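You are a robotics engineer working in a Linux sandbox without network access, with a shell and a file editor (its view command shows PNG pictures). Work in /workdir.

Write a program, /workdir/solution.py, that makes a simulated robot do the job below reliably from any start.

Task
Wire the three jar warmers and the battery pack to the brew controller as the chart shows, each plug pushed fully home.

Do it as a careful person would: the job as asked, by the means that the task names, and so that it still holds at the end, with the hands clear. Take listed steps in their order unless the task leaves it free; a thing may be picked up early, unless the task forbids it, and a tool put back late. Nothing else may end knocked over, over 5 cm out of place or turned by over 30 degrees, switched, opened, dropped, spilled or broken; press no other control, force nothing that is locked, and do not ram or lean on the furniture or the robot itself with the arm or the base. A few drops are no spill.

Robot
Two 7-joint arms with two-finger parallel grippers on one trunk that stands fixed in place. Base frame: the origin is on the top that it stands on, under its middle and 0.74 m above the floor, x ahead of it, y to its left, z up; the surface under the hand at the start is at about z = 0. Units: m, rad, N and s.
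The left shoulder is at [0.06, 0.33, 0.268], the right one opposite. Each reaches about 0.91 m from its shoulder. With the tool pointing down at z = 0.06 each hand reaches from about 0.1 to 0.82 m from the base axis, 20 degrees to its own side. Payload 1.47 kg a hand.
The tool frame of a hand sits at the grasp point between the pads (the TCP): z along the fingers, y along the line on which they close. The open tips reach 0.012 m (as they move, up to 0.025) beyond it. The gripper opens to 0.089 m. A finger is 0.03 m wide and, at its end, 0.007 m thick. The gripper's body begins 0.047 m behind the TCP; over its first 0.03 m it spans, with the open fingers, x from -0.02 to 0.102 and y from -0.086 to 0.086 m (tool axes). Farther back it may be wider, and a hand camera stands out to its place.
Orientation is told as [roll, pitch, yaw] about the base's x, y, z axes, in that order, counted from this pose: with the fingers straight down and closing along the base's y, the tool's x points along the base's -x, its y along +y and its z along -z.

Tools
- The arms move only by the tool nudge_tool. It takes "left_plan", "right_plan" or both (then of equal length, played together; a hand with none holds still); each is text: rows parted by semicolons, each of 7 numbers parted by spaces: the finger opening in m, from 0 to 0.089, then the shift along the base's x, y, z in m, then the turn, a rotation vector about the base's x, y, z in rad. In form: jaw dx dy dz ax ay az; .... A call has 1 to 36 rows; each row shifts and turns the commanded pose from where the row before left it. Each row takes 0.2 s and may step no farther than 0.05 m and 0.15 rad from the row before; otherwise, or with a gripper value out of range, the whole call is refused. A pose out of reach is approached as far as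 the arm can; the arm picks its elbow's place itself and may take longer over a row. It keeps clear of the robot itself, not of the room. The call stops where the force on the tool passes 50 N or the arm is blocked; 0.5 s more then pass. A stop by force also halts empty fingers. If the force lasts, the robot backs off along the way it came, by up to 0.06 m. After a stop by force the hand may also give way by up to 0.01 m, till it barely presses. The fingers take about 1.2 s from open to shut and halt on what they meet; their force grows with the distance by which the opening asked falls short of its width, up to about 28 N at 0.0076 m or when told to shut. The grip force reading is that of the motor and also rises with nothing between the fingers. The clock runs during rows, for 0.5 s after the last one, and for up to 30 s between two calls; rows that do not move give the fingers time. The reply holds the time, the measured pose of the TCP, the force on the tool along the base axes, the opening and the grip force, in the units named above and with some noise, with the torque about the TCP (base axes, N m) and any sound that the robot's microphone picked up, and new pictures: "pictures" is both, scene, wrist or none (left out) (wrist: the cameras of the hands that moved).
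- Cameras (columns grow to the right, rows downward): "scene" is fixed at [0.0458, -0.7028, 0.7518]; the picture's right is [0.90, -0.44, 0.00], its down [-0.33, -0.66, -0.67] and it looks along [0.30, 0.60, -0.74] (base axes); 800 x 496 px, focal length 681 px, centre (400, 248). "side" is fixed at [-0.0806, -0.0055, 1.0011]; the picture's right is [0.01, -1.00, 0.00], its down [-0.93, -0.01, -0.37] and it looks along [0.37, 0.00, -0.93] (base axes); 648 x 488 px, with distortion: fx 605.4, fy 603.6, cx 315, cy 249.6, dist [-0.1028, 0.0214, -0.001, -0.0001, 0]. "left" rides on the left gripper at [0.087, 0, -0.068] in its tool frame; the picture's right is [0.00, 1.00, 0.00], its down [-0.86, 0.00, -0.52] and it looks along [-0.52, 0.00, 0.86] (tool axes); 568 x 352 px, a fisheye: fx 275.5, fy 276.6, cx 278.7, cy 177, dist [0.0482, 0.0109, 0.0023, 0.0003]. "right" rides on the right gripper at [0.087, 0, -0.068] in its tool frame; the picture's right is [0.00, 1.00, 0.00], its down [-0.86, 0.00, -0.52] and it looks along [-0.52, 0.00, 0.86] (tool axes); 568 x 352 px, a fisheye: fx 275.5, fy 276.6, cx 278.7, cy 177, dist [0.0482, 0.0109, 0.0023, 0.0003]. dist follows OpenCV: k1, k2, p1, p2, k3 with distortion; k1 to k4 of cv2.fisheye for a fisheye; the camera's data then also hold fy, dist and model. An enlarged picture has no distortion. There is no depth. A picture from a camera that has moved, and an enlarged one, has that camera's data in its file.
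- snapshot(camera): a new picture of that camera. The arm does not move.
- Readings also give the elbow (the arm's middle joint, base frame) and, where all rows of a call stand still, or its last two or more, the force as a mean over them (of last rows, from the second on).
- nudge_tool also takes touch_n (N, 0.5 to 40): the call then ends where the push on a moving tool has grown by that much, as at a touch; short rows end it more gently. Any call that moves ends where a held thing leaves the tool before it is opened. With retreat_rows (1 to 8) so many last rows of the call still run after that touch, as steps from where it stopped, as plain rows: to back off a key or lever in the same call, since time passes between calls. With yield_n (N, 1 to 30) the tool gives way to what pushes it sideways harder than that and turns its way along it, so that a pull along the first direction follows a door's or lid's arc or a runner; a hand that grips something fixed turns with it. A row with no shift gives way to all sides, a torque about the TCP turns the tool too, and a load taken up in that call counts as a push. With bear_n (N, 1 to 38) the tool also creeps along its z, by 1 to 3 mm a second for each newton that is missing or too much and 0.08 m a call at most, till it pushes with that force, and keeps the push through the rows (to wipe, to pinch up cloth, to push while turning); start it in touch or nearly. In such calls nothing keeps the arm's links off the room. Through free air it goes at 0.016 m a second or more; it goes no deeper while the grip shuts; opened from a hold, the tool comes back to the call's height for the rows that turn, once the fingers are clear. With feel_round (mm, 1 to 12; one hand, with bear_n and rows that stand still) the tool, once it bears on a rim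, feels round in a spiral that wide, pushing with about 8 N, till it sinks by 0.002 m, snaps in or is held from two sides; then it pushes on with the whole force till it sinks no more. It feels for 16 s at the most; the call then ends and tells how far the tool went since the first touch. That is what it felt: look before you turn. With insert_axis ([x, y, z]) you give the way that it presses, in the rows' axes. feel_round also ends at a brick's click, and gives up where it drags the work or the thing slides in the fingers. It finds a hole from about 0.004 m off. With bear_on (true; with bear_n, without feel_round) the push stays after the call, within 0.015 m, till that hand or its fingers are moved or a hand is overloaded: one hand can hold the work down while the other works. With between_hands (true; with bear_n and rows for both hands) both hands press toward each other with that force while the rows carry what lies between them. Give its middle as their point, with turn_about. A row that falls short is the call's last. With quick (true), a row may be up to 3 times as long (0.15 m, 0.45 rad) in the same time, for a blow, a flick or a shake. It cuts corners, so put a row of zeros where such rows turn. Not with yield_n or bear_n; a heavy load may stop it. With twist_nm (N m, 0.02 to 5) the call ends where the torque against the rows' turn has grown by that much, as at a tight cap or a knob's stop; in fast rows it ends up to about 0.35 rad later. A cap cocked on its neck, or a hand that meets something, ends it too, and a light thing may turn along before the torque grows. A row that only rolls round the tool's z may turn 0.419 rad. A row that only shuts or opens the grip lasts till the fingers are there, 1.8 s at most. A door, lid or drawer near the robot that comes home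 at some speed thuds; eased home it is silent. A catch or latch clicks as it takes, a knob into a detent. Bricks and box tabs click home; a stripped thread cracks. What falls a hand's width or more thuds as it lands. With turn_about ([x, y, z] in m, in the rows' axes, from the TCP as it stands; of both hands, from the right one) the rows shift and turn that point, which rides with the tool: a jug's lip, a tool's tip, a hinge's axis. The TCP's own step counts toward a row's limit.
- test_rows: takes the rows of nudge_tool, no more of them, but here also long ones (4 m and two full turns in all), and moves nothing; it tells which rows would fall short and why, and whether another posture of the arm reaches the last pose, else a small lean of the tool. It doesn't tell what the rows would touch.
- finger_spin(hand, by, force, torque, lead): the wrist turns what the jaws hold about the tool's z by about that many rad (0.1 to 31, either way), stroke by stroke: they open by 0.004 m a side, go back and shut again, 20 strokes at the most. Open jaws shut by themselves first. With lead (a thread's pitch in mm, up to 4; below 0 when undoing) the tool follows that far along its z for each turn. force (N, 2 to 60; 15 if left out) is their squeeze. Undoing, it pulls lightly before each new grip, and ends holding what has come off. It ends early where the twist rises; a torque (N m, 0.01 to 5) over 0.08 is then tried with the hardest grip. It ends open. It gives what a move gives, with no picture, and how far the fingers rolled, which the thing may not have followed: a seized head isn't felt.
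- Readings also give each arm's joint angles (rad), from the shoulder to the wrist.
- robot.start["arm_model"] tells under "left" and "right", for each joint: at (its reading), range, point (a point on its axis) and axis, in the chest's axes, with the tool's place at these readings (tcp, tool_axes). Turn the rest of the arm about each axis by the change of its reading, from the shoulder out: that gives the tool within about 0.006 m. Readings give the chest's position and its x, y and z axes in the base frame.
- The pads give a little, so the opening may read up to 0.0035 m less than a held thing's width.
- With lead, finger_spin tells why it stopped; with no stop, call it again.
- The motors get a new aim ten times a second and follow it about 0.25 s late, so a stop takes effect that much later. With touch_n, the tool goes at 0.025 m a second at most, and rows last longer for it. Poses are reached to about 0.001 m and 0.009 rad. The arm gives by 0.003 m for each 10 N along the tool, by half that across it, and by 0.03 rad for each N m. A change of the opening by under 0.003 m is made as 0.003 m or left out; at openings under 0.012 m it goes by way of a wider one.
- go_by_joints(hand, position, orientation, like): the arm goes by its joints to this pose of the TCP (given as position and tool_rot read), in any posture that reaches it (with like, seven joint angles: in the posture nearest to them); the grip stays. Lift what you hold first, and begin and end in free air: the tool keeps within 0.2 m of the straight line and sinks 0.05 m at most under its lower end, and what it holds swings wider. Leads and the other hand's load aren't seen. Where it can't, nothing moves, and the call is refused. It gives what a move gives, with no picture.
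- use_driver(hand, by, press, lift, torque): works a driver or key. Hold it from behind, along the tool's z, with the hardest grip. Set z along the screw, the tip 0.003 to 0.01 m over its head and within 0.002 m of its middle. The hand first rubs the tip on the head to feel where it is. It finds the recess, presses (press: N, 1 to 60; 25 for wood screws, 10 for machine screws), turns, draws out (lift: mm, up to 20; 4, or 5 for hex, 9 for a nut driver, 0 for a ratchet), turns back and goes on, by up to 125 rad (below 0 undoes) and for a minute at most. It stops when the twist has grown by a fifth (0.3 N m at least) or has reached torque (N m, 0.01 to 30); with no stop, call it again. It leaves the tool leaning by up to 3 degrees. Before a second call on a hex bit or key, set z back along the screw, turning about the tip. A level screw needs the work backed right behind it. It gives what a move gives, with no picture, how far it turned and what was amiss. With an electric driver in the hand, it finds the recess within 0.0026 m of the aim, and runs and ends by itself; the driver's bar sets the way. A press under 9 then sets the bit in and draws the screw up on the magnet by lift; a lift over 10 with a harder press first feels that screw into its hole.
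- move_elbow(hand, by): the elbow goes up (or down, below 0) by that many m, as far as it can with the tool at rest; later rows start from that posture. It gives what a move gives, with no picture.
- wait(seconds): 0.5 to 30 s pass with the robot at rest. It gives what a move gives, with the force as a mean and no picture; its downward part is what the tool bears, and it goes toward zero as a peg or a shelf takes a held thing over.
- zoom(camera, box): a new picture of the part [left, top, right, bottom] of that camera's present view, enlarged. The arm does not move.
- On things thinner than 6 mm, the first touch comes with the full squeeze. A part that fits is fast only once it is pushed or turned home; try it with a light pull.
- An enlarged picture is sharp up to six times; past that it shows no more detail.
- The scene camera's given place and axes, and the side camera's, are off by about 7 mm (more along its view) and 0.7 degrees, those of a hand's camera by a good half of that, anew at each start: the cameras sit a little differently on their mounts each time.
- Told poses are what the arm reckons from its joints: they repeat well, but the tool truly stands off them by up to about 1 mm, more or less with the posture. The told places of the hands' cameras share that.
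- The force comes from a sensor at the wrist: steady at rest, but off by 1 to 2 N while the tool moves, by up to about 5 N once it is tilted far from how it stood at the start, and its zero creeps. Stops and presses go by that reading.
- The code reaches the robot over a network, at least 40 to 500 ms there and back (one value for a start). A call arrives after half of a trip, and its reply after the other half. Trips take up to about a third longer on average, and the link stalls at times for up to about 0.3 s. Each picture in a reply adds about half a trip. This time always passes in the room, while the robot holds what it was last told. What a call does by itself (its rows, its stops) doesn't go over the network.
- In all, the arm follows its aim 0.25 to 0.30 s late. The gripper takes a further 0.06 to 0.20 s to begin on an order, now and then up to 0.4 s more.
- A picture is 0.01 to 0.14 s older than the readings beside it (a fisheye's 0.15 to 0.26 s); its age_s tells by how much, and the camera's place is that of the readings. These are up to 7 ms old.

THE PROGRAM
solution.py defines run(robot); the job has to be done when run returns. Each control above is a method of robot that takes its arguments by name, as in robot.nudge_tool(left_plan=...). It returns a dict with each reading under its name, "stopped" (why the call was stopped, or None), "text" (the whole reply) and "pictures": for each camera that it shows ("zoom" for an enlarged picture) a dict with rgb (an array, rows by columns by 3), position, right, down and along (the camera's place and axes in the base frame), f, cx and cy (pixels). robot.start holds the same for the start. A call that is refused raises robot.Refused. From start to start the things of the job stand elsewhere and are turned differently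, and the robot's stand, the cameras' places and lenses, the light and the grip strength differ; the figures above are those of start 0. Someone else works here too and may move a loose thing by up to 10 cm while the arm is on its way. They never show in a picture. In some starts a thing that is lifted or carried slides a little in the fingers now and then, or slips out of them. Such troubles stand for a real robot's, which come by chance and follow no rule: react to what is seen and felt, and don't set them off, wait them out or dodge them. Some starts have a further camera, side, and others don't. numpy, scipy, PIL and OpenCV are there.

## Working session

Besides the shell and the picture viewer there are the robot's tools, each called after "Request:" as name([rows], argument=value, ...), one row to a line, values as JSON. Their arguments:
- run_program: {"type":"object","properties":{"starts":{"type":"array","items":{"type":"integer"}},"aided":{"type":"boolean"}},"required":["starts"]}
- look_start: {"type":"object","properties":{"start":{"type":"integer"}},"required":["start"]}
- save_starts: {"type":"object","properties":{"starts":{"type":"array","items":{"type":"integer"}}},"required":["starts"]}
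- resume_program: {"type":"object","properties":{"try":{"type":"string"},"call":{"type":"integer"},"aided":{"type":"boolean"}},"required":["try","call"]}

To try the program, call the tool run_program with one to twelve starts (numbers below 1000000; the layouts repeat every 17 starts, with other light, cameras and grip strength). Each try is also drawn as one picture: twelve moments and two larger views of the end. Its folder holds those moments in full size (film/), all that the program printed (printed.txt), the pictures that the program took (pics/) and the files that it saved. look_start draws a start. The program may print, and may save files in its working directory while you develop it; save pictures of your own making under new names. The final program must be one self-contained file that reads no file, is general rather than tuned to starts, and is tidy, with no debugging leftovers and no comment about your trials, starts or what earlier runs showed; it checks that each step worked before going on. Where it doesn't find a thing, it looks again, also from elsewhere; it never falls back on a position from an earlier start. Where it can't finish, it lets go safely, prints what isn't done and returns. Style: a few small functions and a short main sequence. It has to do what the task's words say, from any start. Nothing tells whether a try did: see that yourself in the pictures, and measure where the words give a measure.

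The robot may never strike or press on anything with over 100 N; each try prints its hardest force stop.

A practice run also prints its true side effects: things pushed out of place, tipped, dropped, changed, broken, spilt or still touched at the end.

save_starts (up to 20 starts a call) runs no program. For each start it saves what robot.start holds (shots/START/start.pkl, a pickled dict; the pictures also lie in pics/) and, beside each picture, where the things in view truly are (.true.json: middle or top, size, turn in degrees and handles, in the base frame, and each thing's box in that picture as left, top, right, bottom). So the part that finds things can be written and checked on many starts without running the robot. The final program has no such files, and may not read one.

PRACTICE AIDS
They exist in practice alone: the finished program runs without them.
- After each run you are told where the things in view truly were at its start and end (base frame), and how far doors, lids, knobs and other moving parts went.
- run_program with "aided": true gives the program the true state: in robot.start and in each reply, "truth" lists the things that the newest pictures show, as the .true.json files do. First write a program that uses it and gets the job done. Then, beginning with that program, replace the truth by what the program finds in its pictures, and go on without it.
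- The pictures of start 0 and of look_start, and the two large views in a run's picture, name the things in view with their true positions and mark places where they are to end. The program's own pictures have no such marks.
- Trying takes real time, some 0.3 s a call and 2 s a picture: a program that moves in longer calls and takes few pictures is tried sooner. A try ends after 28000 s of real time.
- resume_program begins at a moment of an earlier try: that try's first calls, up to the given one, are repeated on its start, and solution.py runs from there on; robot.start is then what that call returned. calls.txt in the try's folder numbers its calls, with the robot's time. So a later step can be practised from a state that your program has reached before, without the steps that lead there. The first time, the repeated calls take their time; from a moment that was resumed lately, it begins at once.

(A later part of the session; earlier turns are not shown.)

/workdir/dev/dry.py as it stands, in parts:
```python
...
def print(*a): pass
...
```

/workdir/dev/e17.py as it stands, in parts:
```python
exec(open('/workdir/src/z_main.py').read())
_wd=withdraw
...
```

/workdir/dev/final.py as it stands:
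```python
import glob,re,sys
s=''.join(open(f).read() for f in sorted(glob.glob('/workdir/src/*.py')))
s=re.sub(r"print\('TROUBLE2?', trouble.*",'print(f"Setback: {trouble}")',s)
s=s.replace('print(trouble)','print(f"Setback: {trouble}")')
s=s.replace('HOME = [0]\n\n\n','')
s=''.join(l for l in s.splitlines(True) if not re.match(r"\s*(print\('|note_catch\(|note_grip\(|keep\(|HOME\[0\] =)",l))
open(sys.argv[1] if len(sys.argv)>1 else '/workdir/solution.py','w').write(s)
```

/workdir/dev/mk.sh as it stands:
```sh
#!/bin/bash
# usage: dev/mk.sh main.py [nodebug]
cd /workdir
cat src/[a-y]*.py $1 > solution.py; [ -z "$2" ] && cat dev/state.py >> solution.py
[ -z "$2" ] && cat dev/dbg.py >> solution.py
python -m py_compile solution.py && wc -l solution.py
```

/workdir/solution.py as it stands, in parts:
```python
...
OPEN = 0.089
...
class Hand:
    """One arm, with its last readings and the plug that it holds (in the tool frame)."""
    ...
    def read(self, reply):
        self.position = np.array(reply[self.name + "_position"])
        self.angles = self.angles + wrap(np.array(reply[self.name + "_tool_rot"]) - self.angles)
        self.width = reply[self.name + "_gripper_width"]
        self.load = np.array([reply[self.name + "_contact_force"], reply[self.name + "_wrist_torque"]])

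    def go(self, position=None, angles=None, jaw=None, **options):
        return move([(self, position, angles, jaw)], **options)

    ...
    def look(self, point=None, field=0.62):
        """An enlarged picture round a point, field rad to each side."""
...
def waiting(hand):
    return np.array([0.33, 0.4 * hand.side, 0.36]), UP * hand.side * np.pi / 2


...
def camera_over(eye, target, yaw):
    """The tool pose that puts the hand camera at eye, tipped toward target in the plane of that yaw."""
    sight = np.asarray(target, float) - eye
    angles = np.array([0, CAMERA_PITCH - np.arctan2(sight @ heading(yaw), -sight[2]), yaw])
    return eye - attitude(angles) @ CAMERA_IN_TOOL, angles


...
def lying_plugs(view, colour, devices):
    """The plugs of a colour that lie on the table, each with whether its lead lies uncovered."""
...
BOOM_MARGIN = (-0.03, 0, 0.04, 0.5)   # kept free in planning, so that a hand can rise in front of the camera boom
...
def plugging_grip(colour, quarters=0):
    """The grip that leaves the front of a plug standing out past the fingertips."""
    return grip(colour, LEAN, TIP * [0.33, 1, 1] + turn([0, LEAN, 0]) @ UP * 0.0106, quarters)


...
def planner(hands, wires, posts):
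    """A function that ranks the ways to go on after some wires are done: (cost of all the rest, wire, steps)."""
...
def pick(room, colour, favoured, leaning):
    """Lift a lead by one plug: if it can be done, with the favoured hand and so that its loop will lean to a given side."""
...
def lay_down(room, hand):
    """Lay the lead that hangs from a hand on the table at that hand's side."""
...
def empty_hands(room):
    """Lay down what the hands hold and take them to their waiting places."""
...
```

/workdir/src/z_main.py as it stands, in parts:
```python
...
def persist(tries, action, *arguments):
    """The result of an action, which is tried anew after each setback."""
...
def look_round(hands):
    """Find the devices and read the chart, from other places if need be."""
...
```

Request:
look_start(start=175)

```text
t: 0.0
left_position: [0.4024, 0.2284, 0.3042]
left_tool_rot: [0.0, 0.0, 0.0]
left_contact_force: [0.0, 0.0, 0.0]
left_wrist_torque: [0.0, 0.0, 0.0]
left_gripper_width: 0.0889
left_finger_force: 0.1
left_joint angles: [0.642, -0.433, -0.288, 2.222, -0.124, 1.34, -2.735]
left_elbow: [0.0072, 0.388, 0.555]
right_position: [0.4375, -0.149, 0.277]
right_tool_rot: [-0.002, 0.0, 0.002]
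right_contact_force: [0.0, 0.0, 0.0]
right_wrist_torque: [0.0, 0.0, 0.0]
right_gripper_width: 0.0889
right_finger_force: 0.0
right_joint angles: [1.454, -0.332, -0.888, 2.101, -0.269, 1.267, -2.468]
right_elbow: [0.0929, -0.398, 0.5561]
chest position: [0.0001, -0.0002, 0.2678]
chest axes: [[1.0, 0.0004, 0.0], [-0.0004, 1.0, 0.0], [0.0, 0.0, 1.0]]
pictures: runs/046_start175/pics/000_scene.png, runs/046_start175/pics/000_right.png, runs/046_start175/pics/000_left.png, runs/046_start175/pics/000_side.png
```

```bash
cd /workdir; cat src/h_pick.py src/i_hang.py
```

```text
# ---------------------------------------------------------------- picking a lead up

def pick_pose(hand, plug, tilt):
    """The pose for gripping a lying plug with the hand tilted back over its cord, and the plug in that grip."""
    held = grip(plug.colour, np.pi / 2 - tilt, np.zeros(3))
    held.front = TIP * UP + held.axes @ [0, plug.front[2] - 0.0015 - TIP[0] * abs(np.sin(tilt)), 0.015 * (1 - tilt)]
    position, angles = pose_for(held, plug)
    stop = np.arctan2(*wrist(hand, (position, angles))[1::-1])
    angles[2] = hand.side * (stop + (hand.side * angles[2] - stop) % (2 * np.pi))
    return (position, angles), held


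def finger_room(view, plug):
    """The share of bare table where the fingers come down beside a lying plug."""
    half = BODY[plug.colour][0] / 2
    across, back = np.meshgrid(np.outer([1, -1], np.linspace(0.005, 0.018, 12) + half), np.linspace(-0.036, 0, 24))
    points = plug.front + across[..., None] * plug.axes[:, 0] + back[..., None] * plug.axes[:, 2]
    return np.mean(coloured(view.sample(points), "wood") > 0)


def bend(plug, lying):
    """The side of a lying plug on which the other leg of its lead lies: 1 left, -1 right, 0 unknown.

    The cord keeps this bend: taken up by this plug and plugged in, it stands in a loop that leans to the same side.
    Only a lead that lies at ease, with its legs side by side and 0.04 m apart, shows its bend."""
    offsets = [(other.front - plug.front) @ plug.axes for other, _ in lying if other.axes[:, 2] @ plug.axes[:, 2] > 0.98]
    return np.sign(sum(np.sign(left) for left, _, ahead in offsets if abs(abs(left) - 0.04) < 0.006 and abs(ahead) < 0.01))


def pick_options(room, hand, colour, leaning):
    """The ways for a hand to take a lead that it sees: (merit, hand, plug, tilt). Ways tried before count less."""
    view, posts, options = hand.look(), room.posts + case_posts(room.devices), []
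    lying = lying_plugs(view, colour, room.devices)
    for plug, uncovered in lying:
        appeal = uncovered + 3 * finger_room(view, plug) + 2 * (bend(plug, lying) == leaning)
        for tilt in (0.75, 0.6, 0.45, 0.26, 0.05, -0.15, -0.35):
            pose, _ = pick_pose(hand, plug, tilt)
            gap, stretch = clearance(pose, posts), np.linalg.norm(wrist(hand, pose))
            tried = sum(1 + (tilt == other) for front, other in room.tried if np.linalg.norm(front - plug.front) < 0.015)
            if gap > 0.002 and stretch < 0.64:
                merit = appeal + min(gap, 0.03) * 30 + min(tilt, 2.25 - 4 * tilt) - 0.7 * tried
                options.append((merit - 25 * max(0.27 - stretch, 0) - abs(stretch - 0.4), hand, plug, tilt))
    return options


def find_lead(room, colour, favoured, leaning):
    """The best way to take a lead of a colour: (hand, plug, tilt). The table is searched from several places."""
    for x, y, z in ((0.31, 0.28, 0.45), (0.2, 0.2, 0.4), (0.45, 0.3, 0.4)):
        eyes = [np.array([x, room.middle + y * hand.side, z]) for hand in room.hands]
        move([(hand, *camera_over(eye, eye * [1, 1, 0], hand.side * np.pi / 2), OPEN) for hand, eye in zip(room.hands, eyes)])
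        options = [option for hand in room.hands for option in pick_options(room, hand, colour, leaning)]
        if options:
            return max(options, key=lambda option: option[0] + (option[1] is favoured))[1:]
    raise Trouble(f"no {colour} lead was found within reach")


def pick(room, colour, favoured, leaning):
    """Lift a lead by one plug: if it can be done, with the favoured hand and so that its loop will lean to a given side."""
    hand, plug, tilt = find_lead(room, colour, favoured, leaning)
    room.tried.append((plug.front, tilt))
    hand.other.go(*waiting(hand.other))
    position, angles = pick_pose(hand, plug, tilt)[0]
    above = position + UP * 0.15, np.array([0, max(tilt, 0), angles[2]])
    cramped = not hand.can_reach(above, (position + UP * 0.07, angles), (position, angles))
    if cramped:
        hand.unfold(above[0] + UP * 0.05, above[1], WRIST_OVER)
    hand.go(*above)
    again = [p for p, _ in lying_plugs(hand.look(plug.front), colour, room.devices)
             if np.linalg.norm(p.front - plug.front) < 0.008]
    if not again:
        raise Trouble("the lead has moved")
    (position, angles), held = pick_pose(hand, again[0], tilt)
    print('PICK', hand.name, colour, position, angles, np.linalg.norm(wrist(hand, (position, angles))).round(3), clearance((position, angles), room.posts).round(3), cramped, (again[0].front-plug.front)*1000)
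    angles = hand.angles + wrap(angles - hand.angles)
    hand.go(position + UP * 0.07, angles, BODY[colour][0] + 0.013)
    hand.go(position + UP * 0.016, angles, seconds=1)
    if hand.go(position, angles, seconds=1, touch_n=8)["stopped"]:
        raise Trouble("the fingers met something on the way down")
    hand.grip(held)
    hand.go(position + UP * 0.08, seconds=1.5)
    hand.go([max(position[0], 0.24), position[1], 0.5 - 0.08 * cramped], seconds=4.2)
    if cramped:
        lay_down(room, hand)
        raise Trouble("a lead lay close to the shoulder and was moved out")


def lay_down(room, hand):
    """Lay the lead that hangs from a hand on the table at that hand's side; a last step aside keeps its plugs apart."""
    spot, angles = room.devices[0].spot(20 - 270 * hand.side, 150) * [1, 1, 0], np.array([0, 0.3, hand.side * np.pi / 2])
    for offset, seconds in (([-0.06, 0.08, 0.4], 4.2), ([-0.06, 0.08, 0.25], 2), ([-0.06, 0, 0.06], 3), ([0, 0, 0.05], 1.5)):
        hand.go(spot + np.multiply(offset, [1, hand.side, 1]), angles, seconds=seconds)
    hand.go(spot + UP * 0.035, seconds=1, touch_n=6)
    let_go(hand)
    hand.go(spot + UP * 0.28)
    hand.rest()


# ---------------------------------------------------------------- changing the grip

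HANG = np.array([0.33, 0, 0.23])      # where a free plug is to hang
LIFT = 0.07                           # takes a hanging plug out of the way, to see what is behind it


def changed(view, before):
    """Above 0 where a view shows something that was not there before; light and shade count for little."""
    pixels = np.dstack(np.meshgrid(*map(np.arange, view.rgb.shape[1::-1]))).astype(np.float32)
    new, old = (np.log(blur(rgb, 0.8) + 20) for rgb in (view.rgb, before.sample(view.origin + view.rays(pixels) * 0.35)))
    fine_new, fine_old = (grey(image) - blur(grey(image), 4) for image in (new, old))
    shift = peak(cv2.matchTemplate(fine_old[95:-95, 95:-95], fine_new[100:-100, 100:-100], cv2.TM_CCOEFF_NORMED))[1] - 5
    old = cv2.remap(old, pixels + np.float32(shift), None, cv2.INTER_CUBIC)
    old += cv2.resize(median_filter((new - old)[4::8, 4::8], (3, 25, 1)), new.shape[1::-1])
    allowed = 0.08 + 0.7 * np.linalg.norm(np.gradient(old, axis=(0, 1)), axis=0)
    votes = np.clip(2 * (abs(new - old) / allowed).max(-1) - 2, -1, 1)
    votes = cv2.morphologyEx(cv2.GaussianBlur(votes, (0, 0), 1.2, sigmaY=2.5), cv2.MORPH_CLOSE, np.ones((15, 5)))
    return np.where(binary_fill_holes(votes > 0), abs(votes), votes)


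def hanging_plug(views, shapes, colour, near):
    """The lowest plug that hangs near a point, with the share of its outline that fits."""
    span = np.arange(-0.07, 0.071, 0.002)
    points = near + np.stack(np.meshgrid(span, span, span), -1).reshape(-1, 3)
    score = -0.03 * points[:, 2]
    for view, shape in zip(views, shapes):
        distance = edge_distance(view, shape)
        for rise in (-0.007, 0.007):
            depth = -map_coordinates(distance, view.pixels(points + UP * rise).T[::-1], order=1)
            depth *= np.linalg.norm(points - view.origin, axis=1)
            score += (np.minimum(depth, 0.005) - np.maximum(depth - 0.011, 0)) / 2
    guess = Plug(colour, points[score > score.max() - 0.0003].mean(0) - UP * 0.014, TOOL_DOWN @ turn(UP * np.pi / 2))
    return fit_plug(views, shapes, guess, np.array([0.01, 0.01, 0.01, 0.3, 0.3, 10]), (0.003, 0.0012, 0.0005),
                    (0, 0.5, 1) if colour != "white" else np.arange(8) * np.pi / 8)


def holding(hand, point, turned=False):
    """The pose from which the lead's other plug hangs at a point; turned gives that plug most of a quarter turn."""
    angles = np.array([0, 0.52, hand.side * 2.85] if turned else [0, 1.05, hand.side * np.pi / 2])
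    plug = hand.held.carried(np.zeros(3), attitude(angles))
    half_bend = np.arccos(plug.axes[2, 2]) / 2
    sag = 0.058 * (heading(angles[2]) * np.sin(half_bend) - UP * np.cos(half_bend)) - UP * 0.279
    return point - plug.along(-0.037) - sag, angles


def hoist(hand):
    """Lift a lead gently by one plug, if the other may lie among the devices."""
    if hand.position[2] < 0.4:
        for pose in ((np.append(hand.position[:2], 0.35), hand.angles), holding(hand, HANG + UP * LIFT)):
            if hand.go(*pose, touch_n=12)["stopped"]:
                raise Trouble("the lead has caught on something")


def sight_plug(catcher, turned, aside):
    """The plug that hangs below the other hand, and how well it fits. What is behind it is seen first.

    A square plug is looked at from two places, the flat one from three."""
    holder, near = catcher.other, HANG + UP * 0.014
    yaws = np.array([aside - 0.6, 0, 0.48] if holder.held.colour == "white" else [aside - 0.6, aside + 0.2]) * catcher.side
    poses = [camera_over(near - heading(yaw) * 0.18 + UP * 0.125, near, yaw) for yaw in yaws]
    holder.go(*holding(holder, HANG + UP * LIFT, turned), seconds=4.2)
    backs, views = [], []
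    for pose in poses:
        catcher.go(*pose, OPEN)
        backs.append(catcher.look(near, 0.42))
    holder.go(*holding(holder, HANG, turned), seconds=2)
    holder.go(seconds=5)
    for pose in poses[::-1]:
        catcher.go(*pose)
        views.append(catcher.look(near, 0.42))
    plug, fit = hanging_plug(views, list(map(changed, views, backs[::-1])), holder.held.colour, near)
    note_catch(catcher, plug, fit)
    return plug, fit


def catch(catcher, quarters):
    """Grip the plug that hangs from the other hand, on its sides (quarters 0) or faces (1), ready for plugging in."""
    holder, colour = catcher.other, catcher.other.held.colour
    grips = [plugging_grip(colour, q) for q in range(4) if colour != "white" or q % 2 == quarters]
    likely = colour == "white" and not quarters and not ready(holder)
    for turned, aside in ((likely, 0), (not likely, 0), (not likely, 0.2), (likely, 0.2)):
        plug, fit = sight_plug(catcher, turned, aside)
        held = min(grips, key=lambda option: abs(pose_for(option, plug)[1][2] - 0.35 * catcher.side))
        position, angles = pose_for(held, plug)
        print('ANGLES', angles)
        if fit > 0.5 and abs(angles[0]) < 1.35 and abs(angles[2] - 0.4 * catcher.side) < 1:
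            catcher.go(position - heading(angles[2]) * 0.04, angles, 0.045)
            catcher.go(position, angles, seconds=1.2)
            catcher.grip(held)
            note_grip(catcher, 'caught')
            return
    raise Trouble("the hanging plug is not seen clearly or is turned away")


def on_circle(hand, rise, yaw):
    """The pose in which a hand holds its end of the taut cord on an upright circle: rise 0 at its foot, pi at its top."""
    pitch = np.interp(rise / np.pi, [0.25, 0.5, 1], [-LEAN, 0.2, 1.05])
    angles = np.array([0, pitch, np.interp(rise / np.pi, [0.5, 1], [yaw, hand.side * np.pi / 2])])
    end = HANG + UP * 0.205 + 0.108 * np.array([0, hand.side * np.sin(rise), -np.cos(rise)])
    return end - hand.held.carried(np.zeros(3), attitude(angles)).along(-0.077), angles


def change_places(rising, yaw):
    """With a plug in each hand, bring the lower hand on top; the other comes down to a yaw.

    If the cord catches on the way, the hands go back and the lower one lets go."""
    sinking, old_yaw = rising.other, rising.angles[2] * (abs(rising.angles[2]) > 2)
    stages = [[(rising, *on_circle(rising, rise, old_yaw), None), (sinking, *on_circle(sinking, np.pi - rise, yaw), None)]
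              for rise in np.linspace(0, np.pi, 5)]
    for k, goals in enumerate(stages):
        if move(goals, touch_n=8)["stopped"]:
            for earlier in reversed(stages[:k]):
                move(earlier, touch_n=8)
            let_go(rising)
            raise Trouble("the cord has caught on a hand")


def let_go(hand):
    """Open the fingers and draw them back: by a little among the devices, wide in free air."""
    if hand.position[2] < 0.15:
        hand.release(0.006)
        hand.go(hand.position + UP * 0.05, seconds=1.2, touch_n=20)
    else:
        hand.release(0.037)
        hand.go(hand.position - attitude(hand.angles)[:, 2] * 0.06, seconds=1.5, touch_n=20)
```

```bash
cd /workdir; cat src/g_room.py; cat dev/dbg.py; cat dev/t54.py
```

```text
# ---------------------------------------------------------------- room for the hand

TIP = np.array([0.015, 0, 0.025])     # a corner of the nearly shut fingers in the tool frame
LEAN = 0.73                           # between the fingers and a plug that is held for plugging in
HULL = np.array([(x, y * side, z, radius) for side in (1, -1) for x, y, z, radius in (     # balls that cover the hand
    (-11.5, 11, 21, 3.5), (11.5, 11, 21, 3.5), (-8, 14.5, 9, 7), (8, 14.5, 9, 7), (-8, 14.5, -3, 7), (8, 14.5, -3, 7),
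    (0, 20, -22, 15), (0, 46, -40, 14), (4, 27, -75, 30), (0, 15, -120, 40), (0, 0, -180, 45), (0, 0, -250, 55),
    (89, 0, -80, 21), (62, 0, -102, 12), (-40, 0, -100, 20))]) / 1000
ROBOT_POSTS = [(0, 0, 0.055, 0.11), (0.055, 0, 0.035, 0.11), (-0.03, 0, 0.04, 0.22), (-0.055, 0, 0.04, 0.5),
               *((x, y * side, 0.078, 0.4) for side in (1, -1) for x, y in ((0.06, 0.33), (0.025, 0.29)))]
BOOM_MARGIN = (-0.03, 0, 0.04, 0.5)   # kept free in planning, so that a hand can rise in front of the camera boom


def post(point, radius, top):
    return (*point[:2], radius, top)


def plug_post(socket):
    return post(socket, 0.008, socket[2] + 0.045)


def fixed_posts(warmers, chart_view):
    """Upright posts (x, y, radius, top) that cover the robot's feet, the jars and the chart that leans behind them.

    The blue leads drawn on the chart show where its middle is."""
    rights, tops = np.meshgrid(np.arange(-450, 450, 2), np.arange(90, 270, 2))
    sheet = warmers[0].spot(rights[..., None], 155 + 0.47 * tops[..., None]) * [1, 1, 0] + UP * tops[..., None] / 1000
    middle = rights[coloured(chart_view.sample(sheet), "blue") > 0].mean() - 14
    chart = [post(warmers[0].spot(middle + right, 172 + 0.45 * top), 0.02, top / 1000 + 0.015)
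             for right in range(-200, 201, 20) for top in range(0, 271, 30)]
    return ROBOT_POSTS + [post(warmer.spot(0, 72), 0.031, 0.105) for warmer in warmers] + chart


def case_posts(devices):
    """Posts that cover the devices' cases, with a margin for open fingers."""
    return [post(device.spot(x + right, y + back), 0.006, device.face.height)
            for device in devices for _, x, y, width, depth in device.face.boxes[:1]
            for right in np.linspace(-width, width, 25) / 2 for back in np.linspace(-depth, depth, 7) / 2]


def hull(pose):
    return pose[0] + HULL[:, :3] @ attitude(pose[1]).T


def clearance(pose, posts):
    """How near the hand comes to the posts."""
    balls, posts = hull(pose), np.array(posts)
    beside = np.linalg.norm(balls[:, None, :2] - posts[:, :2], axis=2) - posts[:, 2]
    return (np.hypot(np.maximum(beside, 0), np.maximum(balls[:, 2:] - posts[:, 3], 0)) - HULL[:, 3:]).min()


def slip_out(hand, pose):
    """Go to a pose, backing out of any cord that holds the fingers; returns what was told on the way."""
    told = ""
    for _ in range(4):
        reply = hand.go(*pose, touch_n=8)
        if not reply["stopped"]:
            return told + reply["text"]
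        told += reply["text"] + hand.go(hand.position - attitude(hand.angles)[:, 2] * 0.04, touch_n=20)["text"]
    raise Trouble("a cord holds the fingers")


def withdraw(room, hand):
    """Go to the waiting place by way of a point that leaves room to the posts and the other hand.

    The fingers point straight down if there is room, and rise with little side step, so that cords slip off them."""
    if not hand.other.held and hand.position[2] < 0.25:
        hand.go(hand.position + UP * 0.02, hand.angles * UP, seconds=2, touch_n=20)
    others, start, end = hull((hand.other.position, hand.other.angles)), (hand.position, hand.angles), waiting(hand)

    def merit(via):
        poses = [[a + (b - a) * share for a, b in zip(*leg)] for leg in ((start, via), (via, end))
                 for share in np.linspace(0.2, 1, 7)]
        gaps = [min(clearance(pose, room.posts) * 2, (cdist(hull(pose), others) - HULL[:, 3] - HULL[:, 3:]).min())
                for pose in poses]
        return min(*gaps, 0.07) - abs(via[0] - start[0]) @ [0.01, 0.15, 0.02] - max(np.linalg.norm(wrist(hand, via)) - 0.62, 0)

    vias = [(hand.position + [x, y * hand.side, max(z - hand.position[2], 0)], hand.angles)
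            for x in (-0.06, -0.02, 0.03) for y in (-0.04, 0, 0.05, 0.1, 0.16) for z in (0.26, 0.34)]
    told = slip_out(hand, max(vias, key=merit))
    if hand.can_reach(end):
        hand.go(*end)
    hand.rest()
    return told


def grip(colour, lean, front, quarters=0):
    """A plug in the tool frame, its tip leaning toward the camera and the fingers on its sides or faces."""
    return Plug(colour, front, turn([0, lean, 0]) @ turn(UP * (quarters - 1) * np.pi / 2))


def plugging_grip(colour, quarters=0):
    """The grip that leaves the front of a plug standing out past the fingertips.

    The power lead has so much slack that it lies under them, so its plugs stand out farther."""
    out = 0.0131 if colour == "white" else 0.0106
    return grip(colour, LEAN, TIP * [0.33, 1, 1] + turn([0, LEAN, 0]) @ UP * out, quarters)


def upright(held, socket, yaw):
    """The tool pose at which a held plug stands home in a socket."""
    angles = np.array([0, -np.arctan2(*held.axes[::2, 2]), yaw])
    return socket - attitude(angles) @ held.front, angles


# ---------------------------------------------------------------- the order of work

@dataclass(eq=False)
class Wire:
    name: str
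    colour: str
    sockets: tuple
    facing: float

    def covers(self, socket):
        """Whether the cord is likely to hang over a socket in the row of the warmers."""
        places = (np.array(self.sockets) - socket) @ heading(self.facing + np.pi / 2)
        return self.colour != "white" and places.min() < 0.02 and places.max() > -0.02

    def twist(self, first):
        """The twist left in the cord if this hand plugs in first. A twisted cord sags over other sockets."""
        back, left, _ = (self.sockets[0] - self.sockets[1]) @ turn(UP * self.facing)
        return abs(2 * np.arctan2(left, back) + first.side * np.pi / 2) * (self.colour != "white")

    def leaning(self, first, later):
        """The side to which the loop is to lean, 1 for left. To the first hand's side it also sinks back on the warmers,
        which it may only do where no later wire needs a socket."""
        places = [(wire.sockets[0] - self.sockets[0]) @ heading(self.facing + np.pi / 2) * first.side
                  for wire in later if "white" not in (wire.colour, self.colour)]
        return -first.side if any(0 < place < 0.13 for place in places) else first.side


@dataclass
class Step:
    """How one plug goes in: where, by which hand, at which yaw, and whether the fingers are on its faces."""
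    socket: np.ndarray
    hand: Hand
    yaw: float
    quarters: int


def planner(hands, wires, posts):
    """A function that ranks the ways to go on after some wires are done: (cost of all the rest, wire, steps)."""

    @functools.cache
    def options(wire, end, hand):
        """For each swing of the hand: its cost to the arm, and the room to fixed things and to each socket's plug."""
        swings = np.radians(np.arange(0, 271, 90) if wire.colour == "white" else np.arange(-40, 91, 5))
        poses = [upright(plugging_grip(wire.colour), wire.sockets[end], wire.facing + hand.side * s) for s in swings]
        wrists = np.array([wrist(hand, pose) for pose in poses])
        free = swings - np.arctan2(wrists[:, 1], wrists[:, 0])
        stretch = np.linalg.norm(wrists, axis=1)
        costs = (abs(swings) / 2 + 2 * np.maximum(1.1 - free, 0) + 20 * np.maximum(0.65 - free, 0)
                 + 50 * np.maximum(free - 6.1, 0) + 300 * np.maximum(abs(stretch - 0.435) - 0.195, 0))
        rooms = {(other, k): np.array([clearance(pose, [plug_post(socket)]) for pose in poses])
                 for other in wires for k, socket in enumerate(other.sockets)}
        return swings, costs, np.array([clearance(pose, posts) for pose in poses]), rooms

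    def best_step(wire, end, hand, plugged, first):
        swings, costs, room, rooms = options(wire, end, hand)
        room = np.min([room] + [rooms[key] for key in plugged], 0)
        costs = costs + 1000 * np.maximum(0.002 - room, 0) + 30 * np.maximum(0.015 - room, 0)
        costs += 99 * ((0.45 < swings) & (swings < 4.5) if first else swings > 4.5)
        swing = swings[costs.argmin()]
        quarters = round(swing / (np.pi / 2)) % 2 if wire.colour == "white" else 0
        return costs.min(), Step(wire.sockets[end], hand, wire.facing + hand.side * swing, quarters)

    @functools.cache
    def ranking(done):
        plugged, ranked = [(wire, end) for wire in done for end in (0, 1)], []
        for wire in (wire for wire in wires if wire not in done):
            rest = ranking(done | {wire})
            later = rest[0][0] + 3 * (wire.colour == "white") if rest else 0
            later += sum(other.covers(wire.sockets[0]) for other in done) ** 1.5
            for end in (0, 1):
                for first, second in (hands, hands[::-1]):
                    costs, steps = zip(best_step(wire, end, first, plugged, True),
                                       best_step(wire, 1 - end, second, plugged + [(wire, end)], False))
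                    ranked.append((sum(costs) + later + 1.5 * end + 2 * wire.twist(first), wire, steps))
        return sorted(ranked, key=lambda option: option[0])

    return ranking


# ======== development wrapper (not part of the final program)
import pickle as _pk, time as _time
_out=open('log.txt','w',buffering=1)
def print(*a,**k): _out.write(' '.join(str(x) for x in a)+'\n')
class _Log:
    def __init__(s, robot):
        s._r=robot; s.start=robot.start; s.Refused=robot.Refused; s.n=0; s.t=0; s.last=robot.start; s.truth=[]
    def __getattr__(s, name):
        fn=getattr(s._r,name)
        def call(**kw):
            s.n+=1; t0=_time.time()
            rep=fn(**kw)
            if 't' in rep: s.t=rep['t']; s.last=rep
            if name in('zoom','snapshot'): print(f'  [{s.n}] {name} {kw.get("camera")}'); 
            elif 'left_position' in rep:
                o={k:v for k,v in kw.items() if not k.endswith('_plan')}
                txt=''
                for h in('left','right'):
                    if h+'_plan' in kw or kw.get('hand')==h:
                        txt+=f" {h[0].upper()} p{rep[h+'_position']} r{rep[h+'_tool_rot']} f{rep[h+'_contact_force']} m{rep[h+'_wrist_torque']} w{rep[h+'_gripper_width']}/{rep[h+'_finger_force']} q{[round(v,2) for v in rep[h+'_joint angles']]}"
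                extra=[l for l in rep['text'].split('\n') if not l.startswith(('stops so','t:','left_','right_','chest','left joints','right joints'))]
                print(f'  [{s.n}] t={s.t} {name}{txt} {o or ""} {extra or ""}')
            else: print(f'  [{s.n}] {name}: {rep["text"][:400]}')
            if 'truth' in rep: s.truth=rep['truth']
            return rep
        return call
_run=run
def run(robot):
    np.set_printoptions(precision=4,suppress=True,linewidth=200)
    try: return _run(_Log(robot))
    except Exception as e:
        import traceback; print(traceback.format_exc()); err=repr(e)
    raise RuntimeError(err)
import re,glob,sys,numpy as np
num=r'-?\d+\.?\d*(?:e-?\d+)?'
PIN=dict(red=9,blue=14,white=9)
R=[]
for f in sorted(glob.glob('/workdir/runs/03[567]_*/log.txt'))+sorted(glob.glob('/workdir/runs/04[134]_*/log.txt')):
    L=open(f,errors='ignore').read().split('\n'); prev=None
    for i,l in enumerate(L):
        if l.startswith(('GRIP pressed','WIRE','TROUBLE')): prev=None
        if not l.startswith('GRIP hover'): continue
        who,col=l.split()[2:4]; P=[]; lev=eas=end=None; ts=[]
        for j in range(i+1,len(L)):
            if L[j].startswith('GRIP'): end=L[j].split()[1]; break
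            m=re.match(r'  \[\d+\] t=([\d.]+)',L[j])
            if m: ts.append(float(m[1]))
            if L[j].startswith('  level'): lev=float(re.findall(num,L[j])[2])*1000
            if L[j].startswith('  eased'): eas=[float(x) for x in re.findall(num,L[j])]
            if L[j].startswith('  pushed'): P.append('True' in L[j])
        if eas and P: R.append((f[14:17]+f[-11:-8],who[0],col,PIN[col]-(lev-eas[2]*1000),eas[-1],P[-1],len(P),end,lev,eas[0]*1000,eas[1]*1000))
for col in PIN:
  for who in 'lr':
    A=[r for r in R if r[2]==col and r[1]==who and r[5]]
    print(col,who,len(A),'gap',np.percentile([r[3] for r in A],[0,5,25,50,75,90,95,100]).round(2),'spring',np.percentile([r[4] for r in A],[50,90,95,100]).round(2))
print([(r[0],r[1],round(r[3],1),round(r[4],2),r[5],r[7][0],round(r[8],1),round(r[9],1)) for r in R if r[2]=='white' and (r[3]>0.4 or r[4]>0.45 or r[7]!='pressed')])
```

```bash
cd /workdir; cat src/a_core.py src/e_plugs.py
```

```text
"""Wire the jar warmers and the battery pack to the brew controller as the chart shows."""
import functools
from dataclasses import dataclass

import cv2
import numpy as np
from scipy.ndimage import binary_fill_holes, map_coordinates, median_filter
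from scipy.optimize import least_squares
from scipy.spatial.distance import cdist
from scipy.spatial.transform import Rotation

UP = np.array([0.0, 0.0, 1.0])
TOOL_DOWN = np.diag([-1.0, 1.0, -1.0])
SHOULDER = np.array([0.06, 0.33, 0.268])
CAMERA_IN_TOOL = np.array([0.087, 0.0, -0.068])
CAMERA_PITCH = 0.545          # angle between the fingers and the hand camera's axis
OPEN = 0.089
ELBOW_UP = [0.1, -0.7, 0, 2.3, 0, 1.55, -1.45]        # the usual posture, with the wrist free to turn either way
WRIST_OVER = [0.3, 0.1, 0.6, 2.75, -2.7, -0.2, 1.6]   # the posture for reaching down close to the shoulder


class Trouble(Exception):
    """A step did not work."""


class Stuck(Exception):
    """The job cannot be finished."""


def unit(v):
    return v / np.linalg.norm(v, axis=-1, keepdims=True)


def turn(vector):
    return Rotation.from_rotvec(vector).as_matrix()


def heading(angle):
    return np.array([np.cos(angle), np.sin(angle), 0.0])


def wrap(angle):
    return (angle + np.pi) % (2 * np.pi) - np.pi


def attitude(angles):
    """Tool axes for [roll, pitch, yaw]."""
    return Rotation.from_euler("xyz", angles).as_matrix() @ TOOL_DOWN


# ---------------------------------------------------------------- cameras

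class View:
    """A picture with its camera model, corrected by the camera's mount (turn, shift) and colour gain."""

    def __init__(self, picture, mount=np.zeros(6), gain=np.ones(3)):
        self.picture = picture
        self.rgb = np.float32(picture["rgb"] * gain)
        told = np.column_stack([picture["right"], picture["down"], picture["along"]])
        told = Rotation.from_matrix(told).as_matrix()
        self.axes = told @ turn(mount[:3])
        self.origin = np.asarray(picture["position"]) + told @ mount[3:]
        self.focal = np.array([picture["f"], picture.get("fy", picture["f"])])
        self.centre = np.array([picture["cx"], picture["cy"]]) - 0.5
        self.fisheye = picture["dist"] if picture.get("model") == "fisheye" else None

    def _stretch(self, angle):
        return 1 + sum(k * angle ** (2 * i + 2) for i, k in enumerate(self.fisheye))

    def pixels(self, points):
        local = (np.asarray(points) - self.origin) @ self.axes
        if self.fisheye is None:
            flat = local[..., :2] / np.maximum(local[..., 2:], 1e-4)
        else:
            radius = np.linalg.norm(local[..., :2], axis=-1, keepdims=True) + 1e-12
            angle = np.arctan2(radius, local[..., 2:])
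            flat = local[..., :2] / radius * angle * self._stretch(angle)
        return flat * self.focal + self.centre

    def rays(self, pixels):
        flat = (np.asarray(pixels, float) - self.centre) / self.focal
        depth = np.ones_like(flat[..., :1])
        if self.fisheye is not None:
            radius = angle = np.linalg.norm(flat, axis=-1, keepdims=True) + 1e-12
            for _ in range(8):
                angle = radius / self._stretch(angle)
            flat, depth = flat / radius * np.sin(angle), np.cos(angle)
        return unit(np.concatenate([flat, depth], -1)) @ self.axes.T

    def sample(self, points):
        """The colours at which a grid of points appears; black outside the picture."""
        at = np.clip(self.pixels(points), -9, 9999).astype(np.float32)
        return cv2.remap(self.rgb, at[..., 0], at[..., 1], cv2.INTER_LINEAR)


# ---------------------------------------------------------------- arms

def ask(robot, tool, **arguments):
    """The robot's reply to a call; a refusal is a setback like any other."""
    try:
        return getattr(robot, tool)(**arguments)
    except robot.Refused as refusal:
        raise Trouble(f"{tool} was refused ({refusal})") from None


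class Hand:
    """One arm, with its last readings and the plug that it holds (in the tool frame)."""

    def __init__(self, robot, name):
        self.robot, self.name = robot, name
        self.side = 1 if name == "left" else -1
        self.mount, self.gain = np.zeros(6), np.ones(3)
        self.lens = View(robot.start["pictures"][name])
        self.angles, self.held, self.other = np.zeros(3), None, None
        self.read(robot.start)
        self.jaw = min(self.width, OPEN)

    def read(self, reply):
        self.position = np.array(reply[self.name + "_position"])
        self.angles = self.angles + wrap(np.array(reply[self.name + "_tool_rot"]) - self.angles)
        self.width = reply[self.name + "_gripper_width"]
        self.load = np.array([reply[self.name + "_contact_force"], reply[self.name + "_wrist_torque"]])

    def go(self, position=None, angles=None, jaw=None, **options):
        return move([(self, position, angles, jaw)], **options)

    def fits(self, held):
        return abs(self.width - BODY[held.colour][held.quarters()]) < 0.003

    def grip(self, held):
        """Shut the fingers on a plug that is to sit in them as `held`."""
        self.go(jaw=0)
        if not self.fits(held):
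            raise Trouble(f"the {self.name} hand missed a {held.colour} plug")
        self.held = held

    def release(self, gap):
        self.held = None
        self.go(jaw=min(self.width + gap, OPEN))

    def can_reach(self, *poses):
        """Whether the arm can go through these poses from where it is."""
        rows, path = [], [(self.position, self.angles), *poses]
        for start, end in zip(path, path[1:]):
            rows += rows_between(start, end, self.jaw, 4 + int(abs(end[1] - start[1]).max() * 2), eased=False)
        return "short" not in ask(self.robot, "test_rows", **{self.name + "_plan": "; ".join(rows)})["text"]

    def unfold(self, position, angles, like):
        """Go to a pose by the joints, in the posture nearest to `like`."""
        reply = ask(self.robot, "go_by_joints", hand=self.name, position=position.tolist(), orientation=angles.tolist(),
                    like=like)
        self.angles = angles
        self.read(reply)

    def rest(self):
        self.unfold(*waiting(self), ELBOW_UP)

    def look(self, point=None, field=0.62):
        """An enlarged picture round a point, field rad to each side."""
        axes = attitude(self.angles)
        right, down, along = (axes @ turn([0, -CAMERA_PITCH, 0]) @ turn(UP * np.pi / 2)).T
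        lens = View(self.lens.picture | dict(position=self.position + axes @ CAMERA_IN_TOOL, right=right, down=down,
                                             along=along), self.mount)
        height, width = lens.rgb.shape[:2]
        half = min(field * lens.focal[0], height / 2)
        x, y = np.clip(lens.centre if point is None else lens.pixels(point), half, [width - half, height - half])
        box = [int(x - half), int(y - half), int(x + half), int(y + half)]
        return View(ask(self.robot, "zoom", camera=self.name, box=box)["pictures"]["zoom"], self.mount, self.gain)


def waiting(hand):
    return np.array([0.33, 0.4 * hand.side, 0.36]), UP * hand.side * np.pi / 2


def pose_for(held, plug):
    """The tool pose at which a plug that sits in the tool as `held` stands as `plug`."""
    axes = plug.axes @ held.axes.T
    return plug.front - axes @ held.front, Rotation.from_matrix(axes @ TOOL_DOWN).as_euler("xyz")


def wrist(hand, pose):
    """Where the wrist is for a pose, from the shoulder, mirrored to the left side."""
    return (pose[0] - 0.25 * attitude(pose[1])[:, 2]) * [1, hand.side, 1] - SHOULDER


def rows_between(start, end, jaw, count, eased=True):
    """Rows from one pose to another, easing in and out so that a hanging plug stays still."""
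    share = np.linspace(0, 1, count + 1)
    if eased and count > 3:
        share = share - np.sin(2 * np.pi * share) / (2 * np.pi)
    places, angles = (a + np.outer(share, b - a) for a, b in zip(start, end))
    turns = Rotation.from_euler("xyz", angles)
    rows = np.hstack([np.diff(places, axis=0), (turns[1:] * turns[:-1].inv()).as_rotvec()])
    return [" ".join(f"{v:.5f}" for v in (jaw, *row)) for row in rows]


def move(goals, seconds=0.0, **options):
    """Take hands together to their goals (hand, position, angles, jaw); None keeps a value."""
    goals = [(hand, hand.position if p is None else np.array(p, float),
              hand.angles if a is None else np.array(a, float), hand.jaw if j is None else j)
             for hand, p, a, j in goals]
    hands = goals[0][0], goals[0][0].other
    need = max(max(np.linalg.norm(p - hand.position) / 0.024, abs(a - hand.angles).sum() / 0.07)
               for hand, p, a, _ in goals)
    count = int(np.ceil(max(need, seconds / 0.2, 1)))
    plans = {hand.name + "_plan": rows_between((hand.position, hand.angles), (p, a), j, count, eased=not options)
             for hand, p, a, j in goals}
    for first in range(0, count, 36):
        part = {key: "; ".join(rows[first:first + 36]) for key, rows in plans.items()}
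        reply = ask(hands[0].robot, "nudge_tool", **part, **options)
        if reply["stopped"]:
            break
    for hand, _, a, j in goals:
        hand.angles, hand.jaw = (hand.angles + a) / 2, j
    for hand in hands:
        hand.read(reply)
    for hand in hands:
        if hand.held and not hand.fits(hand.held):
            hand.held = None
            raise Trouble(f"a plug slipped out of the {hand.name} hand")
    for hand, p, a, _ in goals:
        if not options and max(np.linalg.norm(hand.position - p), 0.1 * abs(hand.angles - a).max()) > 0.01:
            raise Trouble(f"the {hand.name} hand fell short of its goal ({reply['stopped']})")
    return reply


def camera_over(eye, target, yaw):
    """The tool pose that puts the hand camera at eye, tipped toward target in the plane of that yaw."""
    sight = np.asarray(target, float) - eye
    angles = np.array([0, CAMERA_PITCH - np.arctan2(sight @ heading(yaw), -sight[2]), yaw])
    return eye - attitude(angles) @ CAMERA_IN_TOOL, angles


# ---------------------------------------------------------------- plugs

BODY = dict(red=(0.013, 0.013, 0.028), blue=(0.013, 0.013, 0.028), white=(0.018, 0.011, 0.027))
BLADE = (0.012, 0.0045, 0.009)
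ROUNDING = 0.0025
ON_TABLE = np.array([0.01, 0.0003, 0.01, 0.01, 0.3, 0.01])
PIN = dict(red=0.009, blue=0.014, white=0.009)
EDGES = np.array([np.roll([a, b, t], k + 1) for k in range(3) for a in (-1, 1) for b in (-1, 1)
                  for t in np.linspace(-0.99, 0.99, 9 if k == 2 else 4)])


@dataclass
class Plug:
    """A plug: the middle of its body's front, and its axes (across, through, toward the tip) as columns."""
    colour: str
    front: np.ndarray
    axes: np.ndarray

    def along(self, distance):
        return self.front + self.axes[:, 2] * distance

    def moved(self, change):
        """Shifted and turned about its middle, in its own axes."""
        axes = self.axes @ turn(change[3:])
        return Plug(self.colour, self.along(-0.014) + self.axes @ change[:3] + axes[:, 2] * 0.014, axes)

    def quarters(self):
        """For a plug in a tool's frame: 0 if the fingers are on its sides, 1 if on its faces."""
        return int(abs(self.axes[1, 1]) > 0.7)

    def carried(self, position, axes):
        """From a tool's frame into the base frame."""
        return Plug(self.colour, position + axes @ self.front, axes @ self.axes)

    def outline(self, view, with_blade):
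        """Pixels of points that lie a little inside the plug's outline, how far inside, and which of them count."""
        found = []
        for size, middle, inset in ((BODY[self.colour], -0.5, ROUNDING), (BLADE, 0.5, 0.001))[:1 + with_blade]:
            local = EDGES * (np.array(size) / 2 - inset) + UP * size[2] * middle
            sight = (view.origin - self.front) @ self.axes - local
            rim = ((sight * EDGES > 0) & (abs(EDGES) == 1)).sum(1) == 1
            aside = abs((local * unit(np.cross(sight, UP))).sum(1))
            if size is BLADE:
                rim &= EDGES[:, 2] > 0.7
            else:
                rim &= (EDGES[:, 2] > -1) | (aside > 0.0035)
                rim &= (EDGES[:, 2] < 1) | (aside > (0.006 if self.colour == "white" else 0.0025))
            found.append((view.pixels(self.front + local @ self.axes.T), np.where(rim, inset, np.nan)))
        return [np.concatenate(part) for part in zip(*found)]


def disc(size):
    return cv2.getStructuringElement(cv2.MORPH_ELLIPSE, (size, size))


def edge_distance(view, shape):
    """For each pixel, how far it lies outside the parts where shape is above 0, as an angle."""
    mask = np.uint8(cv2.resize(shape, None, fx=2, fy=2) > 0)
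    outside, inside = (np.minimum(cv2.distanceTransform(m, cv2.DIST_L2, 5), len(m)) for m in (1 - mask, mask))
    return cv2.resize(outside - inside + mask - 0.5, shape.shape[::-1], interpolation=cv2.INTER_AREA) / 2 / view.focal[0]


def fit_plug(views, shapes, guess, doubt, scales, rolls=(0,)):
    """The plug pose whose outline fits the shapes in the views, and the share of the outline that does.

    doubt tells how far the guess may be off along and about each of its axes; the fit is refined through scales."""
    fields = [edge_distance(view, shape) * np.linalg.norm(guess.front - view.origin) for view, shape in zip(views, shapes)]

    def misses(change):
        found = []
        for view, field in zip(views, fields):
            at, inset = guess.moved(change).outline(view, guess.colour == "white" and len(views) > 1)
            found.append(map_coordinates(field, at.T[::-1], float, order=1, mode="nearest") + inset)
        return np.concatenate(found)

    def residuals(change, scale):
        miss = np.nan_to_num(misses(change)) / scale
        return np.append(np.sign(miss) * np.sqrt(np.log1p(miss ** 2)), change / doubt)

    fits = []
    for roll in rolls:
        change = np.array([0, 0, 0, 0, 0, roll], float)
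        for scale in scales:
            result = least_squares(residuals, change, x_scale=[0.001] * 3 + [0.06] * 3, args=(scale,), max_nfev=25)
            change = result.x
        fits.append((result.cost, tuple(change)))
    change = np.array(min(fits)[1])
    miss = misses(change)
    return guess.moved(change), np.mean(abs(miss[np.isfinite(miss)]) < scales[-1] + 0.0004)


def lying_plugs(view, colour, devices):
    """The plugs of a colour that lie on the table, each with whether its lead lies uncovered."""
    patch = Patch(np.array([0.33, view.origin[1], 0.007]), 0, 0.72, 0.7, 0.001)
    rgb, seen = view.sample(patch.points), unhidden(view, patch.points)
    for device in devices:
        lifted = patch.points + (view.origin - patch.points) * (device.origin[2] - 0.007) / (view.origin[2] - 0.007)
        seen &= device.outside(lifted, device.face.boxes[0]) > 2
    mask, wood = np.uint8((coloured(rgb, colour) > 0) & seen), coloured(rgb, "wood") > 0
    leads = cv2.connectedComponents(mask)[1]
    count, blobs = cv2.connectedComponents(cv2.morphologyEx(mask, cv2.MORPH_OPEN, disc(9)))
    found = []
    for k in range(1, count):
        blob = np.uint8(blobs == k)
        middle, size, angle = cv2.minAreaRect(cv2.findNonZero(blob))
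        around = cv2.dilate(blob, disc(19)) > cv2.dilate(blob, disc(5))
        if not (9 < min(size) < 28 and 21 < max(size) < 55 and wood[around].mean() > 0.45):
            continue
        middle, way = patch.place(middle), heading(-np.radians(angle) - np.pi / 2 * (size[0] > size[1]))
        lead = leads[blob > 0][0]
        offsets = patch.points[leads == lead] - middle
        cable = offsets[(np.linalg.norm(offsets, axis=1) < 0.05) & (abs(offsets @ np.cross(UP, way)) < 0.012)] @ way
        cable = cable[abs(cable) > 0.022]
        way *= -np.sign(cable.sum() or 1)
        front = middle * [1, 1, 0] + way * 0.013 + UP * BODY[colour][1] / 2
        guess = Plug(colour, front, np.column_stack([np.cross(UP, way), UP, way]))
        plug, fit = fit_plug([view], [coloured(view.rgb, colour)], guess, ON_TABLE, (0.003, 0.0018))
        if fit > 0.85 and len(cable) > 10:
            found.append((plug, lead))
    return [(plug, sum(other == lead for _, other in found) == 2) for plug, lead in found]
```

```bash
cd /workdir; python - <<'EOF'
s=open('src/z_main.py').read()
head=s[:s.index('def run(robot):')]
open('dev/e23.py','w').write(head+'''
def laid(room, hand, colour):
    eye = np.array([0.45, room.middle + 0.27 * hand.side, 0.4])
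    hand.go(*camera_over(eye, eye * [1, 1, 0], hand.side * np.pi / 2), OPEN)
    spot = room.devices[0].spot(20 - 270 * hand.side, 150)
    found = [(np.round((p.front - spot)[:2] * 1000), u) for p, u in lying_plugs(hand.look(), colour, room.devices)]
    print('LAID', hand.name, colour, 'call', hand.robot.n, [f for f in found if np.linalg.norm(f[0]) < 200],
          'truth', [np.round((np.array(t['centre']) - spot * [1, 1, 0]) * 1000).tolist() for t in hand.robot.truth
                    if t['name'] == colour + ' plug' and np.linalg.norm((np.array(t['centre']) - spot)[:2]) < 0.2])
    hand.go(*waiting(hand))


def run(robot):
    left, right = Hand(robot, "left"), Hand(robot, "right")
    left.other, right.other = right, left
    try:
        room, wires = look_round([left, right])
        ranking = planner(room.hands, wires, room.posts + [BOOM_MARGIN])
        persist(3, lay_wire, room, ranking(frozenset(wires[:-1])))
        print('POWER DONE', robot.t, [t for t in robot.truth if 'white' in t['name']])
    except Stuck as reason:
        print('STUCK', reason)
        return
    for colour, favoured in (("red", left), ("blue", right)):
        if robot.t > 420:
            break
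        try:
            empty_hands(room)
            pick(room, colour, favoured, 1)
            hand = left if left.held else right
            lay_down(room, hand)
            laid(room, hand, colour)
        except Trouble as trouble:
            print('TROUBLE3', trouble)
            if 'moved out' in str(trouble):
                laid(room, left if room.tried[-1][0][1] > 0 else right, colour)
''')
EOF
cat > dev/mk3.sh <<'EOF'
#!/bin/bash
# partial test programs: solution.py is only a loader for dev/built.py
cd /workdir
dev/mk.sh $1 && mv solution.py dev/built.py
echo "exec(compile(open('/workdir/dev/built.py').read(), 'built.py', 'exec'))" > solution.py
EOF
chmod +x dev/mk3.sh; dev/mk3.sh dev/e23.py; cat solution.py; python -c "
import solution; print(solution.run, solution.plugging_grip('white').front)"; grep -h "t=" runs/036_start144/log.txt | sed -n '1p;60p;100p' | cut -c1-60; grep -n "WIRE" runs/036_start144/log.txt
```

```text
1556 solution.py
exec(compile(open('/workdir/dev/built.py').read(), 'built.py', 'exec'))
<function run at 0x7f3ebdd17060> [0.01368599 0.         0.03476178]
  [1] t=1.7 nudge_tool L p[0.4287, 0.2645, 0.3705] r[0.0, -0
  [88] t=190.1 nudge_tool L p[0.4031, -0.0281, 0.0624] r[-0.
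  [131] t=276.5 nudge_tool R p[0.3053, 0.0545, 0.063] r[-0.0
40:WIRE red lead 1 [('left', 0, 0), ('right', 0, 0)] picker left call 38
193:WIRE blue lead 1 [('left', 0, 0), ('right', 0, 0)] picker left call 155
341:WIRE red lead 3 [('left', 0, 0), ('right', 0, 0)] picker left call 269
501:WIRE blue lead 3 [('left', 0, 0), ('right', -5, 0)] picker left call 389
661:WIRE blue lead 2 [('right', 0, 0), ('left', 0, 0)] picker right call 508
821:WIRE red lead 2 [('right', 0, 0), ('left', 0, 0)] picker right call 629
975:WIRE power lead [('left', 0, 0), ('right', -180, 0)] picker right call 746
```

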